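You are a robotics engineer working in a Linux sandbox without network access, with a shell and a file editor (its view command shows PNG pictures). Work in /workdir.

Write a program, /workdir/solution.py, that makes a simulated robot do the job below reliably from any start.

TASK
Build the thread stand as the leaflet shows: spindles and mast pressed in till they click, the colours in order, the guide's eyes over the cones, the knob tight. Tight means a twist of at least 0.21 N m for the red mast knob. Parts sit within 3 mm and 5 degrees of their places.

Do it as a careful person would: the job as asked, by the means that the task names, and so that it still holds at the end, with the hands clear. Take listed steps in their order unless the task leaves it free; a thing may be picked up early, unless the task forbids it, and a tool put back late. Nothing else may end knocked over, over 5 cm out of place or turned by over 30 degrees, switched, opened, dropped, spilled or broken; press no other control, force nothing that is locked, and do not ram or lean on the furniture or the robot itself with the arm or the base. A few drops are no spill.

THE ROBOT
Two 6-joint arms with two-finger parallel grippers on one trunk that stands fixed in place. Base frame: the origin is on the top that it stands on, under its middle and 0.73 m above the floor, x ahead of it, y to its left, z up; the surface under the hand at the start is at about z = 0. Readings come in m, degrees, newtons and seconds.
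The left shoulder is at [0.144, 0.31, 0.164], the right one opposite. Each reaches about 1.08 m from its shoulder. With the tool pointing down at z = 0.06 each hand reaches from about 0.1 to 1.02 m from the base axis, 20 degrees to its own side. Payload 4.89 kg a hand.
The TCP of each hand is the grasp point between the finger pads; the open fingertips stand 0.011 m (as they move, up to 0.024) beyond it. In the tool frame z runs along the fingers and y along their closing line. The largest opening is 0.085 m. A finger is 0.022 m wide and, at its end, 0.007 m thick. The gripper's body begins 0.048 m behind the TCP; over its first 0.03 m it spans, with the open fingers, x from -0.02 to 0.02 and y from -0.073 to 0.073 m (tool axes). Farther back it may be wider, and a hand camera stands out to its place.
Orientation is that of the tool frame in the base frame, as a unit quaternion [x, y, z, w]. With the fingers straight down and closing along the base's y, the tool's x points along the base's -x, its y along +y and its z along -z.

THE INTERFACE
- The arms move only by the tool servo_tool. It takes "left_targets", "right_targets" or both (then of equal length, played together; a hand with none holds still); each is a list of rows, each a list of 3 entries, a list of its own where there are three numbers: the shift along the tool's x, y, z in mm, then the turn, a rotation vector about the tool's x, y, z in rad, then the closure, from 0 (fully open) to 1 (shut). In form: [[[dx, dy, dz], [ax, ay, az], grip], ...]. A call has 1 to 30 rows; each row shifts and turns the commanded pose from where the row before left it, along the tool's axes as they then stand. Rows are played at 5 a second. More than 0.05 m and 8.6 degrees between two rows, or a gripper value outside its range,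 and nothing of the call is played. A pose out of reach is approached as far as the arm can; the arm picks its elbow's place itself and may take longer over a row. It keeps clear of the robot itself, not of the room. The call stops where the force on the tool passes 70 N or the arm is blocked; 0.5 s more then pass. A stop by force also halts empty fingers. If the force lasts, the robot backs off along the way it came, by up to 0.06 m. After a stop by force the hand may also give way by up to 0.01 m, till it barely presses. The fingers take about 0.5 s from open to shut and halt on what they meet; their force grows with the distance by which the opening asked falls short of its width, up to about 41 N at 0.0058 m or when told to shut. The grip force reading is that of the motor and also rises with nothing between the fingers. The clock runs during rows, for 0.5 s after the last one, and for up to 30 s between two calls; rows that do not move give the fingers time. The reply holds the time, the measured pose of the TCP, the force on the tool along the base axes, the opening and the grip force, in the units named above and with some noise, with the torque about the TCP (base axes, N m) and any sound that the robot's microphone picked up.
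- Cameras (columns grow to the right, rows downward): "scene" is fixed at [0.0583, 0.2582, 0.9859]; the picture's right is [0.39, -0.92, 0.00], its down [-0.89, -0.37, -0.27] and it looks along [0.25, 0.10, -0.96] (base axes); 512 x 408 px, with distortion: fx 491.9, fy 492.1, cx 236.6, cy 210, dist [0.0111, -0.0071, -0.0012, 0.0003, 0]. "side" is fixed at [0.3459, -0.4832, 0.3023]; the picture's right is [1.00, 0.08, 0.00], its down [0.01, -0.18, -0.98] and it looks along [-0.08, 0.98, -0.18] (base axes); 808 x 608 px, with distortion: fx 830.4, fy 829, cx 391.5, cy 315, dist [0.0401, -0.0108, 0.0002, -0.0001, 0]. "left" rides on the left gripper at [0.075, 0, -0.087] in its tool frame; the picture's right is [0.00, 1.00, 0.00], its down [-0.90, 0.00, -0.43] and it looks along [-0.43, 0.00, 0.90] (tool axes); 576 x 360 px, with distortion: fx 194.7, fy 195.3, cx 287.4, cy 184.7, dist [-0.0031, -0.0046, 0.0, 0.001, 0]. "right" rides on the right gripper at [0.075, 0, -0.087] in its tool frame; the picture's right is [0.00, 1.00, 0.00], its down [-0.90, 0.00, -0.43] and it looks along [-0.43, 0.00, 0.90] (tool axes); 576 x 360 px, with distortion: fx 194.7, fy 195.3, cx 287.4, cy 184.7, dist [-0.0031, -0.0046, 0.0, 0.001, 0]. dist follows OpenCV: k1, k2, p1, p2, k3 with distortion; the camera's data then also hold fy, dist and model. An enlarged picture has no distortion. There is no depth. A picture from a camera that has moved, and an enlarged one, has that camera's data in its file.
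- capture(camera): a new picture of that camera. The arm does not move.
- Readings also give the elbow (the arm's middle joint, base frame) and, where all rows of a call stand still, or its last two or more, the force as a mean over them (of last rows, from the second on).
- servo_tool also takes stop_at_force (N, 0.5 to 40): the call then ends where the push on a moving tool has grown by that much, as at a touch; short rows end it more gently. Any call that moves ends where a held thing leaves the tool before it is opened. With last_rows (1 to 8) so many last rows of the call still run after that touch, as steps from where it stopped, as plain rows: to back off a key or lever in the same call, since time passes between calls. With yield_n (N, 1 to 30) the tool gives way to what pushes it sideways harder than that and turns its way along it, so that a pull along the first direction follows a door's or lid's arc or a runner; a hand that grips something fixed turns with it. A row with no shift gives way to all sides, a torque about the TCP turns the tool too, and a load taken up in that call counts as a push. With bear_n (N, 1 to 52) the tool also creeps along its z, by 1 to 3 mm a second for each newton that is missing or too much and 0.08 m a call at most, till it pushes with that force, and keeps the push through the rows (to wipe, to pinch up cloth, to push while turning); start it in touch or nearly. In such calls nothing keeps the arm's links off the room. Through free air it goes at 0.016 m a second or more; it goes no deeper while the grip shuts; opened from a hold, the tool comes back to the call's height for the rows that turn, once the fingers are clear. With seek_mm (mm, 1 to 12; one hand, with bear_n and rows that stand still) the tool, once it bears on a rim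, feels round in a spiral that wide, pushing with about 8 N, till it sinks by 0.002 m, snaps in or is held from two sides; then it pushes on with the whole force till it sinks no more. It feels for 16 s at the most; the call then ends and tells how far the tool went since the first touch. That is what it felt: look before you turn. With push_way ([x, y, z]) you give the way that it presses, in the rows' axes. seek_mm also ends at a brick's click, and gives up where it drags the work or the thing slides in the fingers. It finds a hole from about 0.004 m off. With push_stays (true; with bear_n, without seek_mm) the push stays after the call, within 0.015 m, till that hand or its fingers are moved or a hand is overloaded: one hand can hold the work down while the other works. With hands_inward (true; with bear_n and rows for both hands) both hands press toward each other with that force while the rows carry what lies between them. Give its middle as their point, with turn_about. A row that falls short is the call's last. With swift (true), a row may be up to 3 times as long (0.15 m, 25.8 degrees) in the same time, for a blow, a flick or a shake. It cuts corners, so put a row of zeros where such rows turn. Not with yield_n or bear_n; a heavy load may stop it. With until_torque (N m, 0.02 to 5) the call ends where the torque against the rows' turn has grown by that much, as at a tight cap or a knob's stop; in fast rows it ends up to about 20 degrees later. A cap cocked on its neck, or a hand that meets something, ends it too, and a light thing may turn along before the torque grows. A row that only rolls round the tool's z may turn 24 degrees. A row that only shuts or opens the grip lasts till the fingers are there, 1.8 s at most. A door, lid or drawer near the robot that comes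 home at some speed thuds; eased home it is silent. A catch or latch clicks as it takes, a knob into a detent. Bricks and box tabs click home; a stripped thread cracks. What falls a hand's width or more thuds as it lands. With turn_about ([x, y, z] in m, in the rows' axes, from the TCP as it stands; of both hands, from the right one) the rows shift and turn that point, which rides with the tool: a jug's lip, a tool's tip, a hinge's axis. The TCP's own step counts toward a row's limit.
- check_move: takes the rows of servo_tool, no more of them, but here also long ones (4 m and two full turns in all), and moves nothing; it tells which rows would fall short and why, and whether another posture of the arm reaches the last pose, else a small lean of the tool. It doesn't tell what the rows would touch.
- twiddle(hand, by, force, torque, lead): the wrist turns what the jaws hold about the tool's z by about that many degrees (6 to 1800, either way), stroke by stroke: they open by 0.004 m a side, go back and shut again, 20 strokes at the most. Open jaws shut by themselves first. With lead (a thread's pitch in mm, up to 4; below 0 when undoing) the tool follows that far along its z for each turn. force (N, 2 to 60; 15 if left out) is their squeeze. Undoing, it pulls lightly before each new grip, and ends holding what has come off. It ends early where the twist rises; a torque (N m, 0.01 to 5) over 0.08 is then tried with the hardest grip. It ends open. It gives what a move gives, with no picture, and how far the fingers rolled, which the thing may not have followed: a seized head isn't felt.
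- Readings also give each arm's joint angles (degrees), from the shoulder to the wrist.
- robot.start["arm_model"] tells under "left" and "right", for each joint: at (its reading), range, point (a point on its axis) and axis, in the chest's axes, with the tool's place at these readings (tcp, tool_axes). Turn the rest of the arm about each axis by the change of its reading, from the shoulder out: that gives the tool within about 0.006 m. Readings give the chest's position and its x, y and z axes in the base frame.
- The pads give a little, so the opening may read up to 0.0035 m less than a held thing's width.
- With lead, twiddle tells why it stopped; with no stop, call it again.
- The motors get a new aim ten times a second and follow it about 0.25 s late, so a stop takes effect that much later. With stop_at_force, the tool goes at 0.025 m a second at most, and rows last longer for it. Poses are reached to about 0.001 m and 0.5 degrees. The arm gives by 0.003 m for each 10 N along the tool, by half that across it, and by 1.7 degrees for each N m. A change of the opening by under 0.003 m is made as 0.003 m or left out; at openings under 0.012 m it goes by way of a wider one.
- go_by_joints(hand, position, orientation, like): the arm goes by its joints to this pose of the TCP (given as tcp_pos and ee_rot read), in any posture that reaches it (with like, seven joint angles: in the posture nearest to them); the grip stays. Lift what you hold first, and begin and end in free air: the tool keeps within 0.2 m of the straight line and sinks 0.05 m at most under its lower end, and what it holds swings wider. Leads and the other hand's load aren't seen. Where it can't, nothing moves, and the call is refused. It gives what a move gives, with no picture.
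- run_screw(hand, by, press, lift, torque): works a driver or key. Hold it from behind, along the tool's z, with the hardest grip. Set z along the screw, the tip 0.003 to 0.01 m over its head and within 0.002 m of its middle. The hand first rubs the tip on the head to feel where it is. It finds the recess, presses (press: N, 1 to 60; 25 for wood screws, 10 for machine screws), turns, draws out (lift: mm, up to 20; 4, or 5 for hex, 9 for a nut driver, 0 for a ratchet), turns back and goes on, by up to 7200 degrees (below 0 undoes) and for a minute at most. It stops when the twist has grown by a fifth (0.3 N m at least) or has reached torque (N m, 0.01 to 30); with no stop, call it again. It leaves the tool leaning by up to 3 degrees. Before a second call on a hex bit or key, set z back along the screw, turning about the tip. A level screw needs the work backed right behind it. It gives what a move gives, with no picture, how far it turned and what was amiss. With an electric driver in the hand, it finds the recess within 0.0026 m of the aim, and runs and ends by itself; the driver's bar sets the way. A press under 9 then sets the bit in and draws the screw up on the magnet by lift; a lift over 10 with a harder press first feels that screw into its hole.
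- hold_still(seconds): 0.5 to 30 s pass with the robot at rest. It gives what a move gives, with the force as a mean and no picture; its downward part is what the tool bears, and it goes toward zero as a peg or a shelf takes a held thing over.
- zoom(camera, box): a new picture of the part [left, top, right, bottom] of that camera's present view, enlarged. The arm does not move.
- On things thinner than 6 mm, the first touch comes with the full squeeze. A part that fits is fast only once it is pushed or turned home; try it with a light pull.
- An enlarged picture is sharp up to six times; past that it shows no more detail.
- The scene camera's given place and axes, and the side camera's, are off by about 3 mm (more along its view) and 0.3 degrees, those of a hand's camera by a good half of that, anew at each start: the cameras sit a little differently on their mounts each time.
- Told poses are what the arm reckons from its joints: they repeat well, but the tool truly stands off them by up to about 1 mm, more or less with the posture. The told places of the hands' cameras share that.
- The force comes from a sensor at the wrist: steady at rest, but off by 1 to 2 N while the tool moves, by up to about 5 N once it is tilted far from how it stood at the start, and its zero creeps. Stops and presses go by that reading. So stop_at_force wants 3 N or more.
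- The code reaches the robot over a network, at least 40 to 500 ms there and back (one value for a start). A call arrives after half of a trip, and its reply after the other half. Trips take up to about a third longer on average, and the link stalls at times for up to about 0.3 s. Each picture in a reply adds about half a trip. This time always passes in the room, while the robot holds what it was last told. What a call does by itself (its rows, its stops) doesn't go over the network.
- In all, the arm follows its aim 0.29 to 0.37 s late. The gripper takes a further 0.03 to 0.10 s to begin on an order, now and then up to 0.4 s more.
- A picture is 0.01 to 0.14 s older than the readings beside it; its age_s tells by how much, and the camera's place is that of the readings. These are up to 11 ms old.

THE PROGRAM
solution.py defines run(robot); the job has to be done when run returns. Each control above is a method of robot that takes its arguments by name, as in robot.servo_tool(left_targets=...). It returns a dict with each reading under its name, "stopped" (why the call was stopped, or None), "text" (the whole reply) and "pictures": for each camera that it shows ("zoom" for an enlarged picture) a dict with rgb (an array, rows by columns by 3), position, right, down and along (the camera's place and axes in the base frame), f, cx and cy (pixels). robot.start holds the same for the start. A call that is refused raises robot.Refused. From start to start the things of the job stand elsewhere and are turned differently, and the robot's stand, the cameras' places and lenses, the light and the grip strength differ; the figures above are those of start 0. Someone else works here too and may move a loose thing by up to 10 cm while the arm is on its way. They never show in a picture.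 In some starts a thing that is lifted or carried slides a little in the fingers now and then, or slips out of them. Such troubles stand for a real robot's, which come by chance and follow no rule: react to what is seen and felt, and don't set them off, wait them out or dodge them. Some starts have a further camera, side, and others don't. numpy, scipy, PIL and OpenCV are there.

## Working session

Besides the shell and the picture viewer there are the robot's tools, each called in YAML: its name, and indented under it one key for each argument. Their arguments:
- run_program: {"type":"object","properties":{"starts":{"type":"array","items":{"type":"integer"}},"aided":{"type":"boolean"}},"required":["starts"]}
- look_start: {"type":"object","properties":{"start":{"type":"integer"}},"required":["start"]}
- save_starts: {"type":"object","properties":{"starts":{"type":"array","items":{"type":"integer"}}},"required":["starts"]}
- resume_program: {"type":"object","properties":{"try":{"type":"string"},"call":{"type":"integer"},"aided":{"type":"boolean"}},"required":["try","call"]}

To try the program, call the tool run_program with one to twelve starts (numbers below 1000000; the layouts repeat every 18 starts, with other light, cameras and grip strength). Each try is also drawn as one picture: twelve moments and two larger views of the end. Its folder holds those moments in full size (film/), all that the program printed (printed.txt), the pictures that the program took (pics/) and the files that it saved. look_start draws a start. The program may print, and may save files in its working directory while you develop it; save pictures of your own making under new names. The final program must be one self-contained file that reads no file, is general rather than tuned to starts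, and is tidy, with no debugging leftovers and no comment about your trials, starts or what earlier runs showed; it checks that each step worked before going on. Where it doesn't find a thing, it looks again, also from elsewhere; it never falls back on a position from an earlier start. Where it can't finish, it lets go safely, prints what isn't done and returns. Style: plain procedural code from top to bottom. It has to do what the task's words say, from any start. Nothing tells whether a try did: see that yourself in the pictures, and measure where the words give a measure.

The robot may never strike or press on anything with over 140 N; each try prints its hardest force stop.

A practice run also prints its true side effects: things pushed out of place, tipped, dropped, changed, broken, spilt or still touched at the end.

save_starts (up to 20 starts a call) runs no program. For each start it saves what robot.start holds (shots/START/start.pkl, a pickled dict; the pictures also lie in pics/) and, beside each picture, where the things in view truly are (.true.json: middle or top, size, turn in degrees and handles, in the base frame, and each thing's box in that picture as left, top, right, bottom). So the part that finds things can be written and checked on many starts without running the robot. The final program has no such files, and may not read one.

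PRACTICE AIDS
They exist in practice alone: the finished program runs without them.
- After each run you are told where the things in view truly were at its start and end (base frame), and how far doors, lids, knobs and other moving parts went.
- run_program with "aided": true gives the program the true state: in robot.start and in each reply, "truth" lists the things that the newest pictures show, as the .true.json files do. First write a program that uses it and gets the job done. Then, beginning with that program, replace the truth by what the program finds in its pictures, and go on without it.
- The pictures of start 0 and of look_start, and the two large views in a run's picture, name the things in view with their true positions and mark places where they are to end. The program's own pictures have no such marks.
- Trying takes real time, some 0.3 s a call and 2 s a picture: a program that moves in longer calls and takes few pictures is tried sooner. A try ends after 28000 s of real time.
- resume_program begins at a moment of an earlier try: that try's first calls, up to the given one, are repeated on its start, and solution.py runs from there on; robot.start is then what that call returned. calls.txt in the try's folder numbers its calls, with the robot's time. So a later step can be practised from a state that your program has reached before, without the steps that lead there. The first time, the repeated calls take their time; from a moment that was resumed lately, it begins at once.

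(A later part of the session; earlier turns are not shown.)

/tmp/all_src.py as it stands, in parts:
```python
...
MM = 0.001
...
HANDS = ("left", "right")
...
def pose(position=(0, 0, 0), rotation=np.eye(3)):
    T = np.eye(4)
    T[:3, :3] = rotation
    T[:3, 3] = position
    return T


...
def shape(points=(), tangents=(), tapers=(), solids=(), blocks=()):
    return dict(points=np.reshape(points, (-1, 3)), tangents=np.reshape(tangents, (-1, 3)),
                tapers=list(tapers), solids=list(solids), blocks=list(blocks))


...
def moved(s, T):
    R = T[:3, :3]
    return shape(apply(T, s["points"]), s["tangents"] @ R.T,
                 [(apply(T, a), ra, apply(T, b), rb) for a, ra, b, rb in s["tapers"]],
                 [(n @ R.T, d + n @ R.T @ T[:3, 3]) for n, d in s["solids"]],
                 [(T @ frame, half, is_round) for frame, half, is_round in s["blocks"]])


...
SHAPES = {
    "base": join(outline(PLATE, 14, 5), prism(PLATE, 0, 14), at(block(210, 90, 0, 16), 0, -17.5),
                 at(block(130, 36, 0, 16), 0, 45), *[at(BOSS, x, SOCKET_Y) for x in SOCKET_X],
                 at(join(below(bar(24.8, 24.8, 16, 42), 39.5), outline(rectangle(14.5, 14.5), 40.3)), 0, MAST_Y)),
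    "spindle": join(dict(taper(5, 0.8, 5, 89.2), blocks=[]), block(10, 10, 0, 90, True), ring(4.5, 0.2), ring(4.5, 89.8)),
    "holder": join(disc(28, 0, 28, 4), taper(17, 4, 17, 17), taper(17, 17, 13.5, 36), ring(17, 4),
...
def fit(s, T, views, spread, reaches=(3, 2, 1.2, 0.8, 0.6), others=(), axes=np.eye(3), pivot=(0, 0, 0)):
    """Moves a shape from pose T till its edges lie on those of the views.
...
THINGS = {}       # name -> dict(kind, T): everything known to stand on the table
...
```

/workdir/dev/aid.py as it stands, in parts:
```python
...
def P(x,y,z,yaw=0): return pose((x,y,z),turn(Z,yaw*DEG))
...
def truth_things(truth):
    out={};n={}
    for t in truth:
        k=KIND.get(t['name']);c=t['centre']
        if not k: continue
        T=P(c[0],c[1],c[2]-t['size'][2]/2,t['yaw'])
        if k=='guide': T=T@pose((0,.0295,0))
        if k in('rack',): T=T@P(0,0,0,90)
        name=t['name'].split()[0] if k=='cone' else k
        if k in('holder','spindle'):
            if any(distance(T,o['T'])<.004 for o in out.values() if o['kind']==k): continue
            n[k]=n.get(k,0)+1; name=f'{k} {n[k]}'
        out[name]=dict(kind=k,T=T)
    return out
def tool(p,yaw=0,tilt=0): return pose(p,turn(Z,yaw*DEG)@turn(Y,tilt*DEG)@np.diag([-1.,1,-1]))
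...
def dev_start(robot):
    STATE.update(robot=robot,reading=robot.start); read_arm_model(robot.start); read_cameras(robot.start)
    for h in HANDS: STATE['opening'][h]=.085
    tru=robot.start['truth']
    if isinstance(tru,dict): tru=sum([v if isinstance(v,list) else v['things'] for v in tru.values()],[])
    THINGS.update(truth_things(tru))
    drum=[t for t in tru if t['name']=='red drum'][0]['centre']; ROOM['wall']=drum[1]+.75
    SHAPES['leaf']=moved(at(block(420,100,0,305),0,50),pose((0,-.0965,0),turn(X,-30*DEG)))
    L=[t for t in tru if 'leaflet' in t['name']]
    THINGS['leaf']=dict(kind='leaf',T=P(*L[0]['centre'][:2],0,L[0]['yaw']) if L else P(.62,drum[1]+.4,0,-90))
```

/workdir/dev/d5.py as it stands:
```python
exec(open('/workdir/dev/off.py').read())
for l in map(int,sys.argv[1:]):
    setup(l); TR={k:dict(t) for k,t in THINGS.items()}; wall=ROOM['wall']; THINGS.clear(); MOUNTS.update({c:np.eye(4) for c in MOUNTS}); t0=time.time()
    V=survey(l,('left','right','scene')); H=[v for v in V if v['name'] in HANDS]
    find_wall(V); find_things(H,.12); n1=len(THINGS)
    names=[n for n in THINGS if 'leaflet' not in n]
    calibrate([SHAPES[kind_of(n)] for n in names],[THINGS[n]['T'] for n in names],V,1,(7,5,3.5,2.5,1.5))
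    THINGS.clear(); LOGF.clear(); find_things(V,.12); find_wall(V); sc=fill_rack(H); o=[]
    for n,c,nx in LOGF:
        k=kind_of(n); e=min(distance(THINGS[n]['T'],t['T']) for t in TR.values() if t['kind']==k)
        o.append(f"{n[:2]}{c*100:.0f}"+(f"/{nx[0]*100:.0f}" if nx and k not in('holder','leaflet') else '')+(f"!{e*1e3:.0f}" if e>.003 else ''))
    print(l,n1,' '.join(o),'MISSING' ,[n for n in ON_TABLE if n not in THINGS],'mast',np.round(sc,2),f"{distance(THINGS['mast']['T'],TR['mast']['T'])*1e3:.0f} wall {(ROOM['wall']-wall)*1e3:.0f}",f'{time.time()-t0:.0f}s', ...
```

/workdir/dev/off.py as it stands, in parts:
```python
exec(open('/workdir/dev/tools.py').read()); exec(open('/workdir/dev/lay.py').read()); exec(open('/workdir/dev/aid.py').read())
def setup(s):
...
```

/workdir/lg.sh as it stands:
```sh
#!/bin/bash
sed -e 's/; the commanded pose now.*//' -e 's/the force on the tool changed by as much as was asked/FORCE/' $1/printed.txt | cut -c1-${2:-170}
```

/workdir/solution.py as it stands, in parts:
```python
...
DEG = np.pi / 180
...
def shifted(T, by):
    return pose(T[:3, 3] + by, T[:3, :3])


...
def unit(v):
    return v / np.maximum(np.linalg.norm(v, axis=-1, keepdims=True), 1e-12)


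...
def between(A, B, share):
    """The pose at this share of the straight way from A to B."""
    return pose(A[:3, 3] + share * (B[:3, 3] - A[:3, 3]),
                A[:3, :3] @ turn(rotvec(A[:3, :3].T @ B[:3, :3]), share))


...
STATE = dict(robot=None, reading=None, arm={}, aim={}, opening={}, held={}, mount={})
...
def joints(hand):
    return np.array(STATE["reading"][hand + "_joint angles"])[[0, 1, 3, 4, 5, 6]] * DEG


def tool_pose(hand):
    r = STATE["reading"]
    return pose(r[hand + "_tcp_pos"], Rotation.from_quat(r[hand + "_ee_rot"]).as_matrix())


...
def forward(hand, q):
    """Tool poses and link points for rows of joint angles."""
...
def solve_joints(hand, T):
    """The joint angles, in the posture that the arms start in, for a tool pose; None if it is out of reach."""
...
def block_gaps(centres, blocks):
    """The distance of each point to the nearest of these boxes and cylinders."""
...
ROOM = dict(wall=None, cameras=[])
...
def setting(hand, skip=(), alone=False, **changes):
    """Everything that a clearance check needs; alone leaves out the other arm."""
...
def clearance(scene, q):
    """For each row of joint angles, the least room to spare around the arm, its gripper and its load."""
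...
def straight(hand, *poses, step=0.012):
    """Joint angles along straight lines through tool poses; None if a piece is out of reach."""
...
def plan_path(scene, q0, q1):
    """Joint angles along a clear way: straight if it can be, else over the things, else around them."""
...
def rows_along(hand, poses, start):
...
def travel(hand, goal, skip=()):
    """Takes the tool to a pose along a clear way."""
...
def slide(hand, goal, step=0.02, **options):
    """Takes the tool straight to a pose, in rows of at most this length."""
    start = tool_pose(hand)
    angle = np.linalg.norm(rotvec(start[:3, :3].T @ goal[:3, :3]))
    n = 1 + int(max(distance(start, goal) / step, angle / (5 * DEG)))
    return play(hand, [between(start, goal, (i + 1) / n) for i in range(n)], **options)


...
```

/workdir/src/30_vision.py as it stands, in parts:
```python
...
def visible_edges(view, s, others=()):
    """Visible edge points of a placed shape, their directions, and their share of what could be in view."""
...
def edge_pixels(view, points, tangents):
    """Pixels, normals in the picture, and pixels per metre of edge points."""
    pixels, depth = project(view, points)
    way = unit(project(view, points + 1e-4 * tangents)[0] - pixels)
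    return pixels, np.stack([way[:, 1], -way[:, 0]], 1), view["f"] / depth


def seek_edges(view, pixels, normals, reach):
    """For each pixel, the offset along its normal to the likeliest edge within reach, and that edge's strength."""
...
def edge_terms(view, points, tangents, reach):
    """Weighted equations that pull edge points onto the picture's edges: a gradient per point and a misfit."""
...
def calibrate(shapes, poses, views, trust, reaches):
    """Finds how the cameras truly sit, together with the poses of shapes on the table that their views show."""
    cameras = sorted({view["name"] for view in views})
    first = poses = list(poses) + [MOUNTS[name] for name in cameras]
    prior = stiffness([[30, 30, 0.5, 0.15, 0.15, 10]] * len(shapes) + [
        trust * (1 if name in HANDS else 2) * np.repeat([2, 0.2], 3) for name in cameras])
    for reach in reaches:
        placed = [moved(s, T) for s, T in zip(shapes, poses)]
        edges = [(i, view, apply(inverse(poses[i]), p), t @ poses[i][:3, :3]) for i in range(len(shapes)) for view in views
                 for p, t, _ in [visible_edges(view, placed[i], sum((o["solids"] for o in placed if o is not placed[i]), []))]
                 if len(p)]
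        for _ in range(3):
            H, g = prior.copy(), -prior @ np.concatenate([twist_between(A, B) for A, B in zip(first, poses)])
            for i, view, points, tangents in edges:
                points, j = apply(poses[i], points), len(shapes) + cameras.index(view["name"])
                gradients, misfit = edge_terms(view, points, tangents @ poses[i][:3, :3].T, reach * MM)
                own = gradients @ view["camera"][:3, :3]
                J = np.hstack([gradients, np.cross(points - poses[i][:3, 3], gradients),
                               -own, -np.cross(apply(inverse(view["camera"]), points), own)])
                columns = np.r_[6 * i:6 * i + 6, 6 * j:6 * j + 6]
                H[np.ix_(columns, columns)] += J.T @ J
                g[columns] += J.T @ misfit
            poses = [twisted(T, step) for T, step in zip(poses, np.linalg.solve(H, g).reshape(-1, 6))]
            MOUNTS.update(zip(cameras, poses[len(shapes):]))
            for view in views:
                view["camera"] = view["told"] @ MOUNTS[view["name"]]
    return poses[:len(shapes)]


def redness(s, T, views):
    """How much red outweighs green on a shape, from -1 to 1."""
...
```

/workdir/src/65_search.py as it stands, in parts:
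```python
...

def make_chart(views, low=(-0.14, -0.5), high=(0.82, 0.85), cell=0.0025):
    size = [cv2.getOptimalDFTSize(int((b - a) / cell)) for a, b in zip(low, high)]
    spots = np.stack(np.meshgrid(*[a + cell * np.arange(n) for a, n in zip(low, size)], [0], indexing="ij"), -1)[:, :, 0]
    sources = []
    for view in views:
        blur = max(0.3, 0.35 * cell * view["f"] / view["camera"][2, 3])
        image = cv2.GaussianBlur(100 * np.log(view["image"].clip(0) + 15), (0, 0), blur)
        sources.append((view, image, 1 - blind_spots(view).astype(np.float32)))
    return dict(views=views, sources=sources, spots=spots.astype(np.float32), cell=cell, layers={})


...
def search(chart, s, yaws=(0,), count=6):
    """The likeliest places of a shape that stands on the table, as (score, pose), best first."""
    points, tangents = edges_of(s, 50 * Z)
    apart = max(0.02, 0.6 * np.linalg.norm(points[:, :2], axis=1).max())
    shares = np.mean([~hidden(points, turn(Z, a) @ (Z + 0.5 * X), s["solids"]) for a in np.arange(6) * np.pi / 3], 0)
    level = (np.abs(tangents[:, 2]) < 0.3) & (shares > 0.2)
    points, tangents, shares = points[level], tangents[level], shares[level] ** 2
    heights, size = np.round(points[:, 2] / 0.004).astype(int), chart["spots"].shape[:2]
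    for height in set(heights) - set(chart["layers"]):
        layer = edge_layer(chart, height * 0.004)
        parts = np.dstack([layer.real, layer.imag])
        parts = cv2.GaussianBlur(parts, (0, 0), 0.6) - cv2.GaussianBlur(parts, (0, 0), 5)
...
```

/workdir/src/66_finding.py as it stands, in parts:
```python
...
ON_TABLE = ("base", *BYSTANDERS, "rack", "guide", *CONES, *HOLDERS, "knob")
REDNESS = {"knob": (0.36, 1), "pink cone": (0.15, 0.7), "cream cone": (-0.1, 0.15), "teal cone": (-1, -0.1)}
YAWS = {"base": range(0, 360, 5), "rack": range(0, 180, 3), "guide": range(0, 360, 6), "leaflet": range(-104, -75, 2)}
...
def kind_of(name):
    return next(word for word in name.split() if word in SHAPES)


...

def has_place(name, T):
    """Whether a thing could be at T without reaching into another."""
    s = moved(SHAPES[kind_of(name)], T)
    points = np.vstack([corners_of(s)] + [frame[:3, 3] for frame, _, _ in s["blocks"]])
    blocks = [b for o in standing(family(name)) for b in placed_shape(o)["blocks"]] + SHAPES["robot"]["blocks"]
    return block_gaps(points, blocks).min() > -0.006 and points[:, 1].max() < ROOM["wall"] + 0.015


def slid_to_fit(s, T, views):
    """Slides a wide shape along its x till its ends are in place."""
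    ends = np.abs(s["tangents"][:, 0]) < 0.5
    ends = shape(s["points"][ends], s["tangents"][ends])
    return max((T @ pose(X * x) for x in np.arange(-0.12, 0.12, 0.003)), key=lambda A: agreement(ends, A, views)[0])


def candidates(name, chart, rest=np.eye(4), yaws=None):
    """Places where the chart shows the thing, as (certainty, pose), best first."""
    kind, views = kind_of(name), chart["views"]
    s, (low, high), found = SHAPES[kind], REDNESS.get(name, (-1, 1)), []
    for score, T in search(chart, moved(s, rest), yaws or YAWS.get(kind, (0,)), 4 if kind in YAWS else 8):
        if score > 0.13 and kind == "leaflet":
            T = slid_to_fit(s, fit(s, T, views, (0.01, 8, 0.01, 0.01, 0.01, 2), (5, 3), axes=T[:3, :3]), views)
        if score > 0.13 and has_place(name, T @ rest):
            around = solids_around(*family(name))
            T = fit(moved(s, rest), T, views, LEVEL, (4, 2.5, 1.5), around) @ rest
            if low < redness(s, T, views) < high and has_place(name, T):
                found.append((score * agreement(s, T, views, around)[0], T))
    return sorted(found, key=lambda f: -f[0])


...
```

View /workdir/v/a.png

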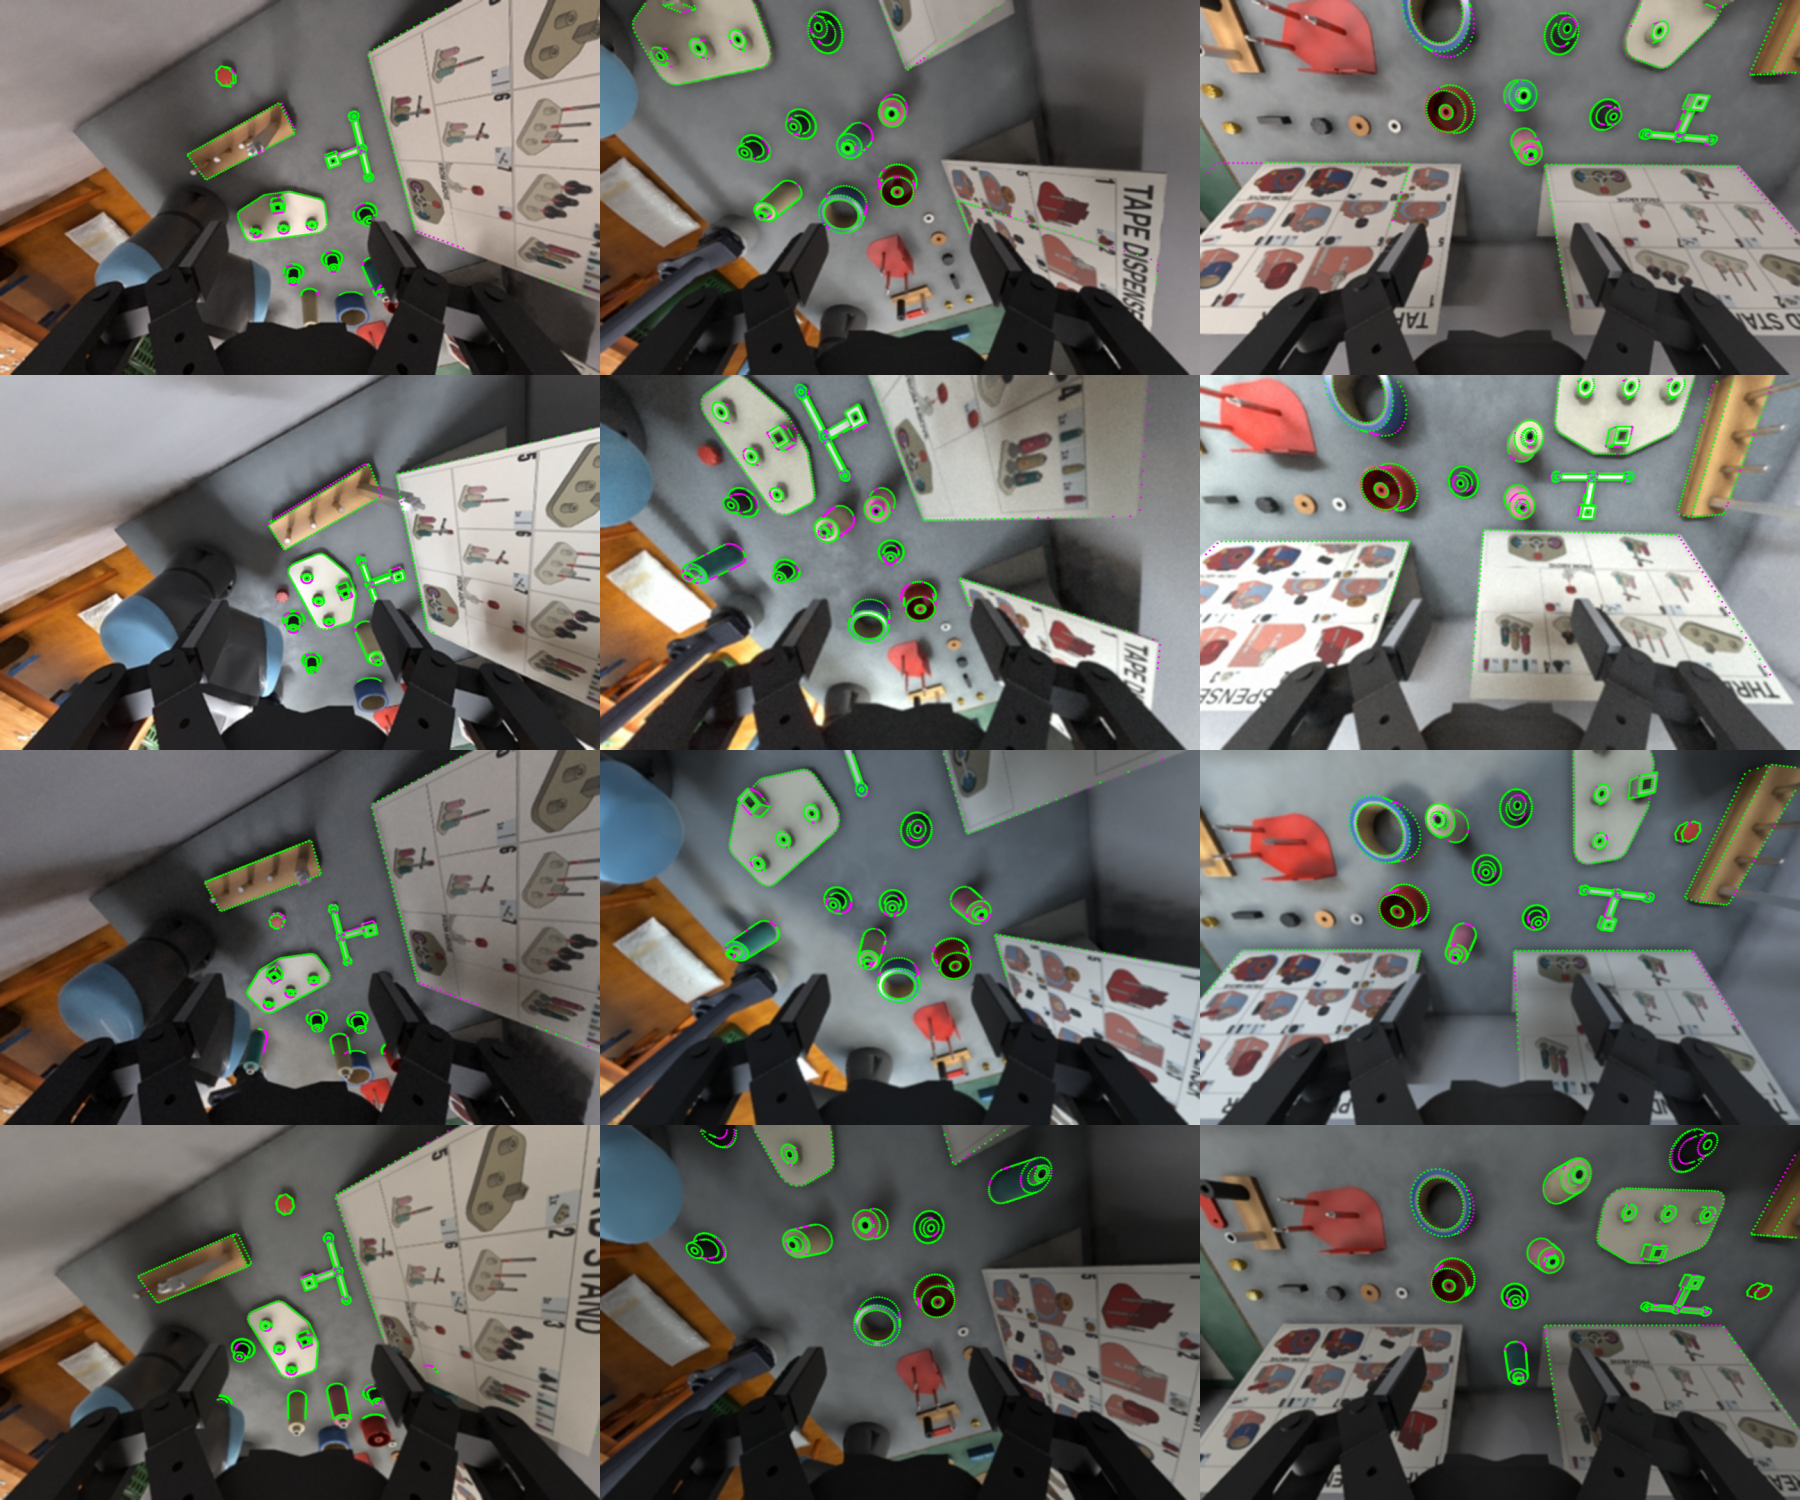

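```bash
cd /workdir && python3 - <<'E'
s=open('src/66_finding.py').read()
a=s.index('def slid_to_fit'); b=s.index('def candidates(')
s=s[:a]+'''def slid_to_fit(s, T, views):
    """Slides a wide shape along its x till its ends lie on the strongest edges."""
    ends = np.abs(s["tangents"][:, 0]) < 0.5
    ends = shape(s["points"][ends], s["tangents"][ends])

    def contrast(A):
        seen = [(view, *visible_edges(view, moved(ends, A))[:2]) for view in views]
        powers = [seek_edges(view, *edge_pixels(view, p, t)[:2], 2)[1] for view, p, t in seen if len(p)]
        return sum(np.minimum(power, 20).sum() for power in powers)

    return max((T @ pose(X * x) for x in np.arange(-0.16, 0.16, 0.004)), key=contrast)


'''+s[b:]
s=s.replace('"knob": (0.36, 1), "pink cone": (0.15, 0.7), "cream cone": (-0.1, 0.15)','"knob": (0.22, 1), "pink cone": (0.14, 0.7), "cream cone": (-0.1, 0.14)')
open('src/66_finding.py','w').write(s)
s=open('src/65_search.py').read()
s=s.replace("low=(-0.14, -0.5), high=(0.82, 0.85)","low=(-0.14, -0.65), high=(0.82, 0.85)")
open('src/65_search.py','w').write(s)
s=open('src/30_vision.py').read()
s=s.replace('''        trust * (1 if name in HANDS else 2) * np.repeat([2, 0.2], 3) for name in cameras])''','''        trust * np.array([2, 2, 2, 0.2, 0.2, 0.2] if name in HANDS else [4, 4, 12, 0.4, 0.4, 0.4]) for name in cameras])''')
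s=s.replace('''                gradients, misfit = edge_terms(view, points, tangents @ poses[i][:3, :3].T, reach * MM)
                own''','''                far = reach * MM * (1 if view["name"] in HANDS else 1.8)
                gradients, misfit = edge_terms(view, points, tangents @ poses[i][:3, :3].T, far)
                own''')
open('src/30_vision.py','w').write(s)
s=open('dev/d5.py').read()
s=s.replace('''        o.append(f"{n[:2]}{c*100:.0f}"+(f"/{nx[0]*100:.0f}" if nx and k not in('holder','leaflet') else '')+(f"!{e*1e3:.0f}" if e>.003 else ''))''','''        o.append(f"{n[:2]}{c*100:.0f}"+(f"!{e*1e3:.0f}" if e>.003 and k!='leaflet' else '')+(f"r{redness(SHAPES[k],THINGS[n]['T'],V)*100:.0f}" if n in REDNESS else '')+(f"[{THINGS[n]['T'][0,3]*1e3:.0f},{(THINGS[n]['T'][1,3]-wall)*1e3:.0f}]" if k=='leaflet' else ''))''').replace("'MISSING' ,","").replace("'mast',np.round(sc,2),","")
open('dev/d5.py','w').write(s)
E
export OMP_NUM_THREADS=1 OPENBLAS_NUM_THREADS=1; python3 dev/d5.py 0 1 2 3 4 5 6 7 8 > /tmp/a.txt 2>&1 & python3 dev/d5.py 9 10 11 12 13 14 15 16 17 >/tmp/b.txt 2>&1; wait; cat /tmp/a.txt /tmp/b.txt
```

```text
0 14 ba35 dr40 ro35 le35[533,-350] le25[532,-951] ra33 gu32 pi38r23 cr34r4 te36r-16 ho47 ho43 ho40 kn36r46 [] 1 wall -3 21s
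1 12 ba38 dr43 ro36 le28[483,-350] le25[484,-951] ra30 gu30 pi30r28 cr32r7 te27r-19 ho39 ho37 ho29 kn33r45 [] 1 wall -2 21s
2 14 ba37 dr41 ro32 le25[524,-339] le25[533,-952] ra38 gu29 pi37r24 cr33r4 te29r-16 ho43 ho40 ho35 kn43r47 [] 1 wall -5 23s
3 14 ba37 dr41 ro37 le27[533,-952] le25[524,-396] ra35 gu31 pi36r24 cr39r3 te29r-23 ho45 ho44 ho39 kn26r42 [] 1 wall -5 23s
4 14 ba37 dr39 ro32 le33[514,-369] le23[534,-951] ra37 gu32 pi31r20 cr35r2 te27r-27 ho44 ho37 ho33 kn30r32 [] 1 wall -5 23s
5 13 ba30 dr40 ro33 le31[533,-951] le29[530,-353] ra34 gu31 pi34r23 cr33r5 te32r-19 ho44 ho36 ho34 kn36r46 [] 2 wall -2 25s
6 14 ba29 dr39 ro35 le31[517,-370] le23[532,-951] ra40 gu29 pi39r22 cr36r2 te30r-25 ho42 ho40 ho37 kn42r44 [] 1 wall -2 23s
7 13 ba38 dr44 ro37 le27[535,-311] le24[533,-953] ra36 gu33 pi34r22 cr38r0 te33r-24 ho46 ho42 ho40 kn44r41 [] 1 wall -5 24s
8 10 ba35 dr43 ro36 le47[535,-338] ra23 gu34 pi37r23 cr40r3 te28r-24 ho44 ho39 ho33 kn41r46 ['leaflet 2'] 1 wall -3 21s
9 12 ba35 dr39 ro32 le31[484,-351] le13[483,-772] ra29 gu31 pi37r24 cr34r3 te28r-23 ho39 ho37 ho28 kn20r42 [] 1 wall -5 21s
10 14 ba30 dr39 ro35 le37[520,-279] ra30 gu30 pi34r24 cr30r5 te35r-19 ho42 ho41 ho35 kn39r42 ['leaflet 2'] 1 wall -2 22s
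11 12 ba38 dr41 ro38 le31[532,-332] le21[534,-954] ra32 gu23 pi35r25 cr34r4 te34r-17 ho45 ho39 ho38 kn46r45 [] 1 wall -2 21s
12 14 ba39 dr41 ro35 le29[518,-361] le22[536,-954] ra32 gu25 pi37r26 cr40r5 te32r-20 ho45 ho38 ho32 kn36r45 [] 1 wall -2 22s
13 12 ba30 dr39 ro35 le27[534,-952] le23[527,-335] ra32 gu24 pi33r25 cr35r6 te29r-21 ho43 ho43 ho41 kn39r46 [] 1 wall -5 22s
14 14 ba33 dr41 ro35 le30[534,-364] le27[534,-950] ra29 gu22 pi37r22 cr29r3 te31r-25 ho44 ho42 ho35 kn46r44 [] 1 wall -5 23s
15 14 ba30 dr45 ro33 le38[484,-349] le26[485,-952] ra34 gu33 pi34r24 cr35r4 te32r-21 ho45 ho43 ho34 kn42r41 [] 1 wall -2 24s
16 13 ba37 dr44 ro38 le27[484,-350] le24[485,-953] ra33 gu29 pi35r21 cr34r1 te31r-23 ho47 ho43 ho33 kn35r40 [] 1 wall -2 22s
17 14 ba37 dr40 ro35 le34[535,-288] le22[533,-953] ra35 gu30 pi35r28 cr36r5 te31r-18 ho45 ho35 ho32 kn33r45 [] 1 wall -5 23s
```

```bash
cd /workdir && sed -i 's/apart = max(0.02, 0.6 \* np.linalg.norm/apart = max(0.02, np.linalg.norm/' src/65_search.py && sed -i 's/"pink cone": (0.14, 0.7), "cream cone": (-0.1, 0.14), "teal cone": (-1, -0.1)/"pink cone": (0.135, 0.7), "cream cone": (-0.07, 0.135), "teal cone": (-1, -0.07)/' src/66_finding.py
export OMP_NUM_THREADS=1 OPENBLAS_NUM_THREADS=1; python3 dev/d5.py 8 9 1 > /tmp/a.txt 2>&1 & python3 dev/d5.py 10 13 17 >/tmp/b.txt 2>&1; wait; cat /tmp/a.txt /tmp/b.txt; grep -n "joint" runs/010_start30/printed.txt | head -3; ./lg.sh runs/010_start30 230 | tail -22; tail -12 runs/010_start30/calls.txt | cut -c1-200
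```

```text
8 11 ba35 dr43 ro36 le47[535,-338] le19[532,-951] ra23 gu34 pi37r23 cr40r3 te28r-24 ho44 ho40 ho33 kn41r46 [] 1 wall -3 21s
9 12 ba35 dr39 ro32 le31[484,-351] le11[484,-772] ra29 gu31 pi37r24 cr34r3 te28r-23 ho39 ho37 ho28 kn20r42 [] 1 wall -5 20s
1 12 ba38 dr43 ro36 le28[483,-350] le25[484,-951] ra30 gu30 pi30r28 cr32r7 te27r-19 ho39 ho37 ho29 kn33r45 [] 1 wall -2 22s
10 14 ba30 dr39 ro35 le37[520,-279] le18[536,-952] ra30 gu30 pi34r24 cr30r5 te35r-19 ho42 ho41 ho35 kn39r42 [] 1 wall -2 21s
13 12 ba30 dr39 ro35 le27[534,-952] le23[527,-335] ra32 gu24 pi33r25 cr35r6 te29r-21 ho43 ho43 ho41 kn39r46 [] 1 wall -5 21s
17 14 ba37 dr40 ro35 le34[535,-288] le22[533,-953] ra35 gu30 pi35r28 cr36r5 te31r-18 ho45 ho35 ho32 kn33r45 [] 1 wall -5 23s
   weight [-0.14, 0.06, -0.31] [-0.01, -0.05, -0.01]
locate base (300.8,254.7,0.2) yaw -88.6 lean 0.1 -> (301.0,254.1,-0.0) yaw -88.6 lean 0.1 [0.86 0.64]
inhand [ 0.19 -0.2  -0.07] [ 0.   -1.04 -0.  ] [0.62 0.8 ]
   err [-0.09  0.29  0.42]
bottom z 239.6 t153.3 p[0.3417, 0.2552, 0.2673] F[0.8, -0.4, 1.1] M[-0.05, -0.09, 0.01] w0.0288 g44.8 ["stopped in row 5 (left hand): FORCE
   T red mast knob [0.342, 0.256, 0.25] -156.0 0 
bottom z 239.0 t181.9 p[0.3413, 0.2558, 0.2667] F[-0.1, 0.1, 0.1] M[0.0, -0.02, -0.01] w0.0436 g0.1 ['fingers rolled: 360.0', 'strokes: 4']
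   T thread stand base [0.302, 0.255, 0.021] -89.0 0 
   T white thread guide [0.311, 0.255, 0.224] -89.0 3 
   T red mast knob [0.342, 0.256, 0.249] -156.0 0 
bottom z 237.3 t235.2 p[0.3408, 0.2556, 0.265] F[-0.2, 0.1, -0.1] M[-0.03, -0.04, 0.01] w0.0436 g0.1 ['fingers rolled: 720.0', 'strokes: 6']
   T thread stand base [0.302, 0.255, 0.021] -89.0 0 
   T white thread guide [0.311, 0.255, 0.224] -89.0 3 
   T red mast knob [0.342, 0.256, 0.247] -155.0 0 
bottom z 235.3 t302.2 p[0.3413, 0.2552, 0.263] F[-0.3, 0.0, 0.2] M[-0.01, -0.08, 0.02] w0.0439 g0.0 ['fingers rolled: 1010.0', 'strokes: 7']
   T thread stand base [0.302, 0.255, 0.021] -89.0 0 
   T white thread guide [0.312, 0.255, 0.225] -89.0 1 
   T red mast knob [0.342, 0.256, 0.244] -86.0 0 
bottom z 235.1 t325.0 p[0.3414, 0.2556, 0.2628] F[-0.1, 0.2, 0.3] M[-0.03, -0.03, 0.0] w0.0439 g0.1 ['fingers rolled: 80.0', 'strokes: 3', 'stopped: the twist at the wrist rose to the torque asked for']
   T thread stand base [0.302, 0.255, 0.021] -89.0 0 
   T white thread guide [0.312, 0.255, 0.225] -89.0 0 
   T red mast knob [0.342, 0.256, 0.244] -172.0 0 
92 151.5 s servo_tool
93 151.6 s zoom
94 153.3 s servo_tool
95 153.4 s capture
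96 181.9 s twiddle
97 182.0 s capture
98 235.2 s twiddle
99 235.3 s capture
100 302.2 s twiddle
101 302.4 s capture
102 325.0 s twiddle
103 325.1 s capture
```

```bash
cd /workdir && python3 - <<'E'
s=open('src/66_finding.py').read()
s=s.replace('''def slid_to_fit(s, T, views):
    """Slides a wide shape along its x till its ends lie on the strongest edges."""
    ends = np.abs(s["tangents"][:, 0]) < 0.5
''','''def slid_to_fit(name, T, views):
    """Slides a wide thing along its x till its ends lie on the strongest edges."""
    s = SHAPES[kind_of(name)]
    ends = np.abs(s["tangents"][:, 0]) < 0.5
''').replace('''    return max((T @ pose(X * x) for x in np.arange(-0.16, 0.16, 0.004)), key=contrast)''','''    places = sorted((T @ pose(X * x) for x in np.arange(-0.3, 0.3, 0.004)), key=contrast, reverse=True)
    return next((A for A in places[:12] if has_place(name, A)), T)''').replace("T = slid_to_fit(s, fit(","T = slid_to_fit(name, fit(")
open('src/66_finding.py','w').write(s)
E
export OMP_NUM_THREADS=1 OPENBLAS_NUM_THREADS=1; python3 dev/d5.py 8 9 0 > /tmp/a.txt 2>&1 & python3 dev/d5.py 10 13 3 >/tmp/b.txt 2>&1; wait; cat /tmp/a.txt /tmp/b.txt; ./lg.sh runs/011_start30 200 | head -30; ./lg.sh runs/010_start30 200 | sed -n 5,42p
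```

```text
8 9 ba35 dr42 ro36 le46[535,-338] le20[532,-951] ra23 gu34 pi37r23 cr40r3 te28r-24 ho44 ho40 ho33 kn41r46 [] 1 wall -3 24s
9 12 ba35 dr39 ro32 le31[483,-351] le16[483,-772] ra29 gu31 pi37r24 cr34r3 te28r-24 ho39 ho37 ho28 kn20r42 [] 1 wall -5 24s
0 14 ba35 dr40 ro35 le35[533,-350] le25[532,-951] ra33 gu32 pi38r23 cr34r4 te36r-16 ho47 ho43 ho40 kn36r46 [] 1 wall -3 24s
10 14 ba30 dr39 ro35 le37[520,-279] le18[536,-952] ra30 gu30 pi34r24 cr30r5 te35r-19 ho42 ho41 ho35 kn39r42 [] 1 wall -2 24s
13 12 ba30 dr39 ro35 le27[534,-952] le23[527,-335] ra32 gu24 pi33r25 cr35r6 te29r-21 ho43 ho43 ho41 kn39r46 [] 1 wall -5 24s
3 14 ba37 dr41 ro37 le27[533,-952] le25[524,-396] ra35 gu31 pi36r24 cr39r3 te29r-23 ho45 ho44 ho39 kn26r42 [] 1 wall -5 26s
['stopped', 'text', 't', 'left_tcp_pos', 'left_ee_rot', 'left_ft_force', 'left_wrist_torque', 'left_width', 'left_grasp_force', 'left_joint angles', 'left_elbow', 'right_tcp_pos', 'right_ee_rot', 'rig
shut 326.7 [0.485, 0.875, 0.001, 0.002] M [-0.03, -0.03, -0.05] F [-0.2, -0.1, 1.0] 0.0288 -52.0 ["left joints allow a turn about the tool's z of: [120.0, -220.0]"]
     [('thread stand base', [0.302, 0.255, 0.021], -89.0), ('red mast knob', [0.342, 0.256, 0.244], -172.0)]
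0 328.2 [0.492, 0.87, 0.0, 0.002] M [0.03, 0.0, 0.29] F [-0.5, 0.1, 1.1] 0.0288 -53.0 ["left joints allow a turn about the tool's z of: [120.0, -220.0]"]
1 329.6 [0.501, 0.866, 0.0, 0.002] M [0.01, -0.04, 0.33] F [-0.3, -0.2, 0.0] 0.0288 -54.2 ["left joints allow a turn about the tool's z of: [120.0, -230.0]"]
2 330.9 [0.512, 0.859, 0.0, 0.002] M [-0.01, -0.11, 0.34] F [0.0, -0.3, 0.5] 0.0288 -55.7 ["left joints allow a turn about the tool's z of: [110.0, -230.0]"]
     [('thread stand base', [0.302, 0.255, 0.021], -89.0), ('red mast knob', [0.342, 0.256, 0.244], -175.0)]
3 332.6 [0.524, 0.852, 0.0, 0.002] M [0.01, -0.07, 0.39] F [0.0, -0.4, 0.1] 0.0288 -57.3 ["left joints allow a turn about the tool's z of: [110.0, -230.0]"]
4 334.0 [0.534, 0.845, -0.001, 0.003] M [0.02, -0.01, 0.39] F [-0.3, -0.6, 0.4] 0.0288 -58.8 ["left joints allow a turn about the tool's z of: [110.0, -230.0]"]
5 335.4 [0.545, 0.838, -0.001, 0.003] M [0.07, -0.1, 0.38] F [-0.4, -0.5, 0.3] 0.0288 -60.3 ["left joints allow a turn about the tool's z of: [110.0, -230.0]"]
     [('thread stand base', [0.302, 0.255, 0.021], -89.0), ('red mast knob', [0.342, 0.256, 0.244], -179.0)]
6 336.9 [0.581, 0.814, -0.001, 0.003] M [0.01, -0.03, 0.44] F [-0.7, -0.6, 0.8] 0.0288 -65.3 ["left joints allow a turn about the tool's z of: [110.0, -240.0]"]
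7 338.2 [0.615, 0.788, -0.001, 0.003] M [-0.04, 0.07, 0.6] F [0.0, -0.9, 0.9] 0.0284 -70.2 ["left joints allow a turn about the tool's z of: [100.0, -240.0]"]
8 339.6 [0.649, 0.761, -0.001, 0.002] M [0.09, 0.05, 0.63] F [0.3, -0.3, 0.3] 0.0288 -75.2 ["left joints allow a turn about the tool's z of: [100.0, -250.0]"]
     [('thread stand base', [0.302, 0.255, 0.021], -89.0), ('red mast knob', [0.342, 0.256, 0.244], 167.0)]
9 341.1 [0.68, 0.733, -0.002, 0.003] M [-0.08, 0.09, 0.55] F [-0.1, -0.6, 0.8] 0.0288 -80.0 ["left joints allow a turn about the tool's z of: [90.0, -250.0]"]
10 342.4 [0.712, 0.703, 0.0, 0.001] M [-0.03, -0.04, 0.74] F [0.1, -0.7, 0.1] 0.0288 -84.8 ["left joints allow a turn about the tool's z of: [90.0, -260.0]"]
11 343.8 [0.74, 0.673, -0.001, 0.001] M [-0.01, 0.06, 0.64] F [-0.1, -0.4, 0.9] 0.0288 -89.6 ["left joints allow a turn about the tool's z of: [80.0, -260.0]"]
     [('thread stand base', [0.302, 0.255, 0.021], -89.0), ('red mast knob', [0.342, 0.256, 0.244], 153.0)]
12 345.3 [0.768, 0.64, -0.001, 0.0] M [0.04, -0.06, 0.72] F [-0.2, -0.9, 0.2] 0.0288 -94.6 ["left joints allow a turn about the tool's z of: [80.0, -270.0]"]
13 346.6 [0.796, 0.606, -0.001, 0.0] M [0.02, 0.12, 0.77] F [0.0, -0.5, 1.2] 0.0288 -99.6 ["left joints allow a turn about the tool's z of: [70.0, -270.0]"]
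14 348.0 [0.821, 0.571, -0.001, 0.001] M [0.0, 0.08, 0.95] F [0.7, -1.2, 0.5] 0.0292 -104.5 ["left joints allow a turn about the tool's z of: [70.0, -280.0]"]
     [('thread stand base', [0.302, 0.255, 0.021], -89.0), ('red mast knob', [0.342, 0.256, 0.244], 140.0)]
15 349.5 [0.847, 0.532, -0.001, 0.0] M [-0.1, -0.1, 0.73] F [2.2, 2.0, 0.3] 0.0295 -109.9 ["left joints allow a turn about the tool's z of: [60.0, -280.0]"]
16 350.8 [0.869, 0.495, 0.0, 0.001] M [-0.1, -0.05, 0.53] F [0.2, -2.0, 0.2] 0.0302 -114.9 ["left joints allow a turn about the tool's z of: [60.0, -290.0]"]
17 352.2 [0.891, 0.454, 0.0, 0.001] M [-0.12, -0.17, 0.48] F [1.1, -0.3, 0.5] 0.031 -120.2 ["left joints allow a turn about the tool's z of: [50.0, -290.0]"]
     [('thread stand base', [0.302, 0.255, 0.021], -89.0), ('red mast knob', [0.342, 0.255, 0.244], 137.0)]
18 353.8 [0.91, 0.415, 0.0, 0.002] M [-0.1, -0.05, 0.5] F [0.4, 0.2, 0.4] 0.031 -125.3 ["left joints allow a turn about the tool's z of: [50.0, -300.0]"]
19 355.1 [0.927, 0.375, 0.0, 0.003] M [0.06, 0.15, 0.38] F [-0.3, 0.3, 1.8] 0.031 -130.3 ["left joints allow a turn about the tool's z of: [40.0, -300.0]"]
20 356.4 [0.944, 0.331, 0.0, 0.003] M [0.03, -0.05, 0.31] F [0.1, -0.1, 0.6] 0.031 -135.6 ["left joints allow a turn about the tool's z of: [40.0, -310.0]"]
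closed t23.5 p[0.2116, 0.4438, 0.0953] F[1.6, 0.7, 0.1] M[-0.1, 0.15, 0.04] w0.0101 g45.3 
   weight [1.61, 0.58, -1.33] [-0.06, 0.18, 0.0]
locate base (300.3,254.5,-0.0) yaw -89.1 lean 0.1 -> (300.3,255.1,0.2) yaw -89.1 lean 0.1 [0.86 0.9 ]
inhand [-0.27 -0.02  0.17] [-0.    0.16 -0.  ] [1.   0.75]
   err [ 0.19  0.13 -0.2 ]
bottom z 19.7 t36.1 p[0.2799, 0.1789, 0.105] F[-0.9, 0.6, 1.4] M[-0.25, -0.17, -0.02] w0.0101 g44.9 
opened t37.2 p[0.2799, 0.1789, 0.105] F[-0.8, 0.3, 2.0] M[-0.21, -0.17, -0.03] w0.0295 g0.1 
   T steel spindle [0.278, 0.187, 0.062] -178.0 0 
   T steel spindle [0.252, 0.434, 0.055] -101.0 0 
   T steel spindle [0.301, 0.425, 0.055] -101.0 0 
   T spindle block [0.277, 0.429, 0.017] -101.0 0 
over t43.5 p[0.2777, 0.1874, 0.1369] F[0.2, -0.3, 0.3] M[0.04, 0.01, 0.02] w0.0 g36.0 
touch -0.0 t45.0 p[0.2771, 0.1867, 0.1304] F[0.2, 0.2, 0.3] M[-0.05, 0.02, 0.02] w0.0 g36.1 ['heard: snap', "stopped in row 5 (left hand): FORCE
bear 10 -0.6 t47.0 p[0.2773, 0.1865, 0.1298] F[-2.5, 1.3, 11.7] M[-0.05, 0.04, 0.03] w0.0 g35.1 
bear 20 -0.6 t48.9 p[0.2774, 0.1864, 0.1298] F[-4.8, 2.4, 20.2] M[0.02, 0.11, 0.05] w0.0 g34.7 
bear 30 -0.7 t50.9 p[0.2774, 0.1865, 0.1297] F[-5.3, 2.0, 30.4] M[0.02, 0.15, 0.01] w0.0 g34.8 
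bear 40 -0.7 t52.8 p[0.2775, 0.1864, 0.1297] F[-7.6, 3.1, 39.1] M[0.03, 0.19, 0.01] w0.0 g34.6 
bear 52 -0.8 t54.8 p[0.2776, 0.1864, 0.1296] F[-10.9, 4.7, 52.8] M[0.07, 0.25, 0.02] w0.0 g35.1 
off t55.9 p[0.2767, 0.1873, 0.1416] F[-0.1, 0.2, 0.1] M[-0.04, -0.02, 0.0] w0.0 g36.3 
   T steel spindle [0.278, 0.187, 0.061] -177.0 0 
   T steel spindle [0.252, 0.434, 0.055] -101.0 0 
   T steel spindle [0.301, 0.425, 0.055] -101.0 0 
   T spindle block [0.277, 0.429, 0.017] -101.0 0 
== mast 12 cost 0.04 tilt 0 pick yaw -101 put yaw -89 0.0 s
locate mast (354.0,415.0,10.0) yaw -101.0 lean 0.0 -> (352.8,414.1,10.2) yaw -100.9 lean 0.0 [0.84 0.95]
at grasp t61.6 p[0.3533, 0.4146, 0.2072] F[0.1, 0.2, 0.5] M[-0.04, 0.01, 0.0] w0.0338 g0.0 
closed t63.0 p[0.3532, 0.4145, 0.2073] F[0.0, 0.1, 1.0] M[-0.04, -0.06, 0.01] w0.014 g44.8 
   weight [-0.21, 0.24, -1.05] [-0.05, -0.04, 0.01]
locate base (300.3,255.1,0.2) yaw -89.1 lean 0.1 -> (300.0,254.3,-0.0) yaw -89.1 lean 0.1 [0.88 0.96]
inhand [ 0.3   0.68 -0.44] [-0.11  0.15  0.01] [0.92 0.78]
   err [-0.47 -0.65 -0.12]
bottom z 39.5 t73.8 p[0.3417, 0.2565, 0.2366] F[-0.2, 0.1, -0.8] M[0.0, -0.03, 0.01] w0.014 g44.8 ["stopped in row 4 (left hand): FORCE
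bottom z 16.9 t92.8 p[0.3422, 0.2573, 0.214] F[-0.7, 0.2, 8.6] M[0.05, 0.05, 0.0] w0.014 g45.1 ['the left tool went since the first touch: [0.0003, 0.0003, -0.0004]']
opened t94.8 p[0.3422, 0.2574, 0.2141] F[-0.3, 0.0, 0.7] M[-0.01, -0.05, 0.01] w0.0338 g0.1 
   T thread stand base [0.302, 0.255, 0.021] -89.0 0 
   T square mast [0.342, 0.255, 0.131] -89.0 0 
   T red mast knob [0.419, 0.438, 0.01] -90.0 0 
over t101.5 p[0.3395, 0.2556, 0.2738] F[-0.3, 0.2, 0.8] M[-0.03, -0.06, 0.02] w0.0 g34.2 
```

```bash
cd /workdir && python3 - <<'E'
s=open('src/66_finding.py').read()
s=s.replace('def has_place(name, T):','def has_place(name, T, gap=-0.006):').replace('block_gaps(points, blocks).min() > -0.006','block_gaps(points, blocks).min() > gap').replace('if has_place(name, A)), T)','if has_place(name, A, 0.012)), T)')
open('src/66_finding.py','w').write(s)
s=open('dev/aid.py').read()
a=s.index("    SHAPES['leaf']")
s=s[:a]+'''    L=[t for t in tru if 'leaflet' in t['name']]
    THINGS['leaflet 1']=dict(kind='leaflet',on=None,T=(P(*L[0]['centre'][:2],0,L[0]['yaw']) if L else P(.62,drum[1]+.4,0,-90))@P(0,-.0965,0))
'''
s=s.replace("out[name]=dict(kind=k,T=T)","out[name]=dict(kind=k,T=T,on=None)").replace("name=t['name'].split()[0] if k=='cone' else k","name=t['name'].split()[0]+' cone' if k=='cone' else k")
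open('dev/aid.py','w').write(s)
E
cat > dev/x8.py <<'E'
def run(robot):
    dev_start(robot); out=[]; rng=np.random.default_rng(3)
    THINGS.clear(); ROOM['wall']=None
    slide('right',shifted(tool_pose('right'),Z*.1)); travel('right',tool((.3,-.25,.35)))
    for h in ('left',):
        T0=tool_pose(h)
        while len(out)<330:
            a=rng.uniform(-130,50)*DEG; r=rng.uniform(.1,.33); z=rng.choice([.04,.1,.15,.27,.35])
            G=tool((.06+r*np.cos(a),.42+r*np.sin(a),z),rng.uniform(-180,180),rng.choice([0,0,15,30,45,-15,-30]))
            q=solve_joints(h,G)
            if q is None: continue
            sc=setting(h); sc['blocks']=[]; room=clearance(sc,q)[0]
            if not -.03<room<.025: continue
            # outward start, then in
            o=unit((G[:3,3]-STATE['arm'][h]['foot'])*[1,1,0]); A=shifted(G,o*.12+Z*.03); qa=solve_joints(h,A)
            if qa is None or clearance(sc,qa)[0]<.025 or straight(h,A,G) is None: continue
            p=plan_path(sc,joints(h),qa)
            if p is None: continue
            poses=list(forward(h,p[np.linspace(0,len(p)-1,9).astype(int)[1:]])[0])+[between(A,G,s) for s in np.linspace(.3,1,20)]
            try: r=robot.check_move(left_targets=rows_along(h,poses,T0))
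            except robot.Refused as e: print(e); continue
            if len(out)<3: print({k:v for k,v in r.items() if k!='pictures'})
            out.append((poses,r['text']))
    pickle.dump((out,{k:v for k,v in STATE['reading'].items() if k!='pictures'}),open('log.pkl','wb'))
E
cat src/*.py dev/aid.py dev/x8.py > solution.py; python3 -c "import ast;ast.parse(open('solution.py').read())"
```

```text
(no output)
```

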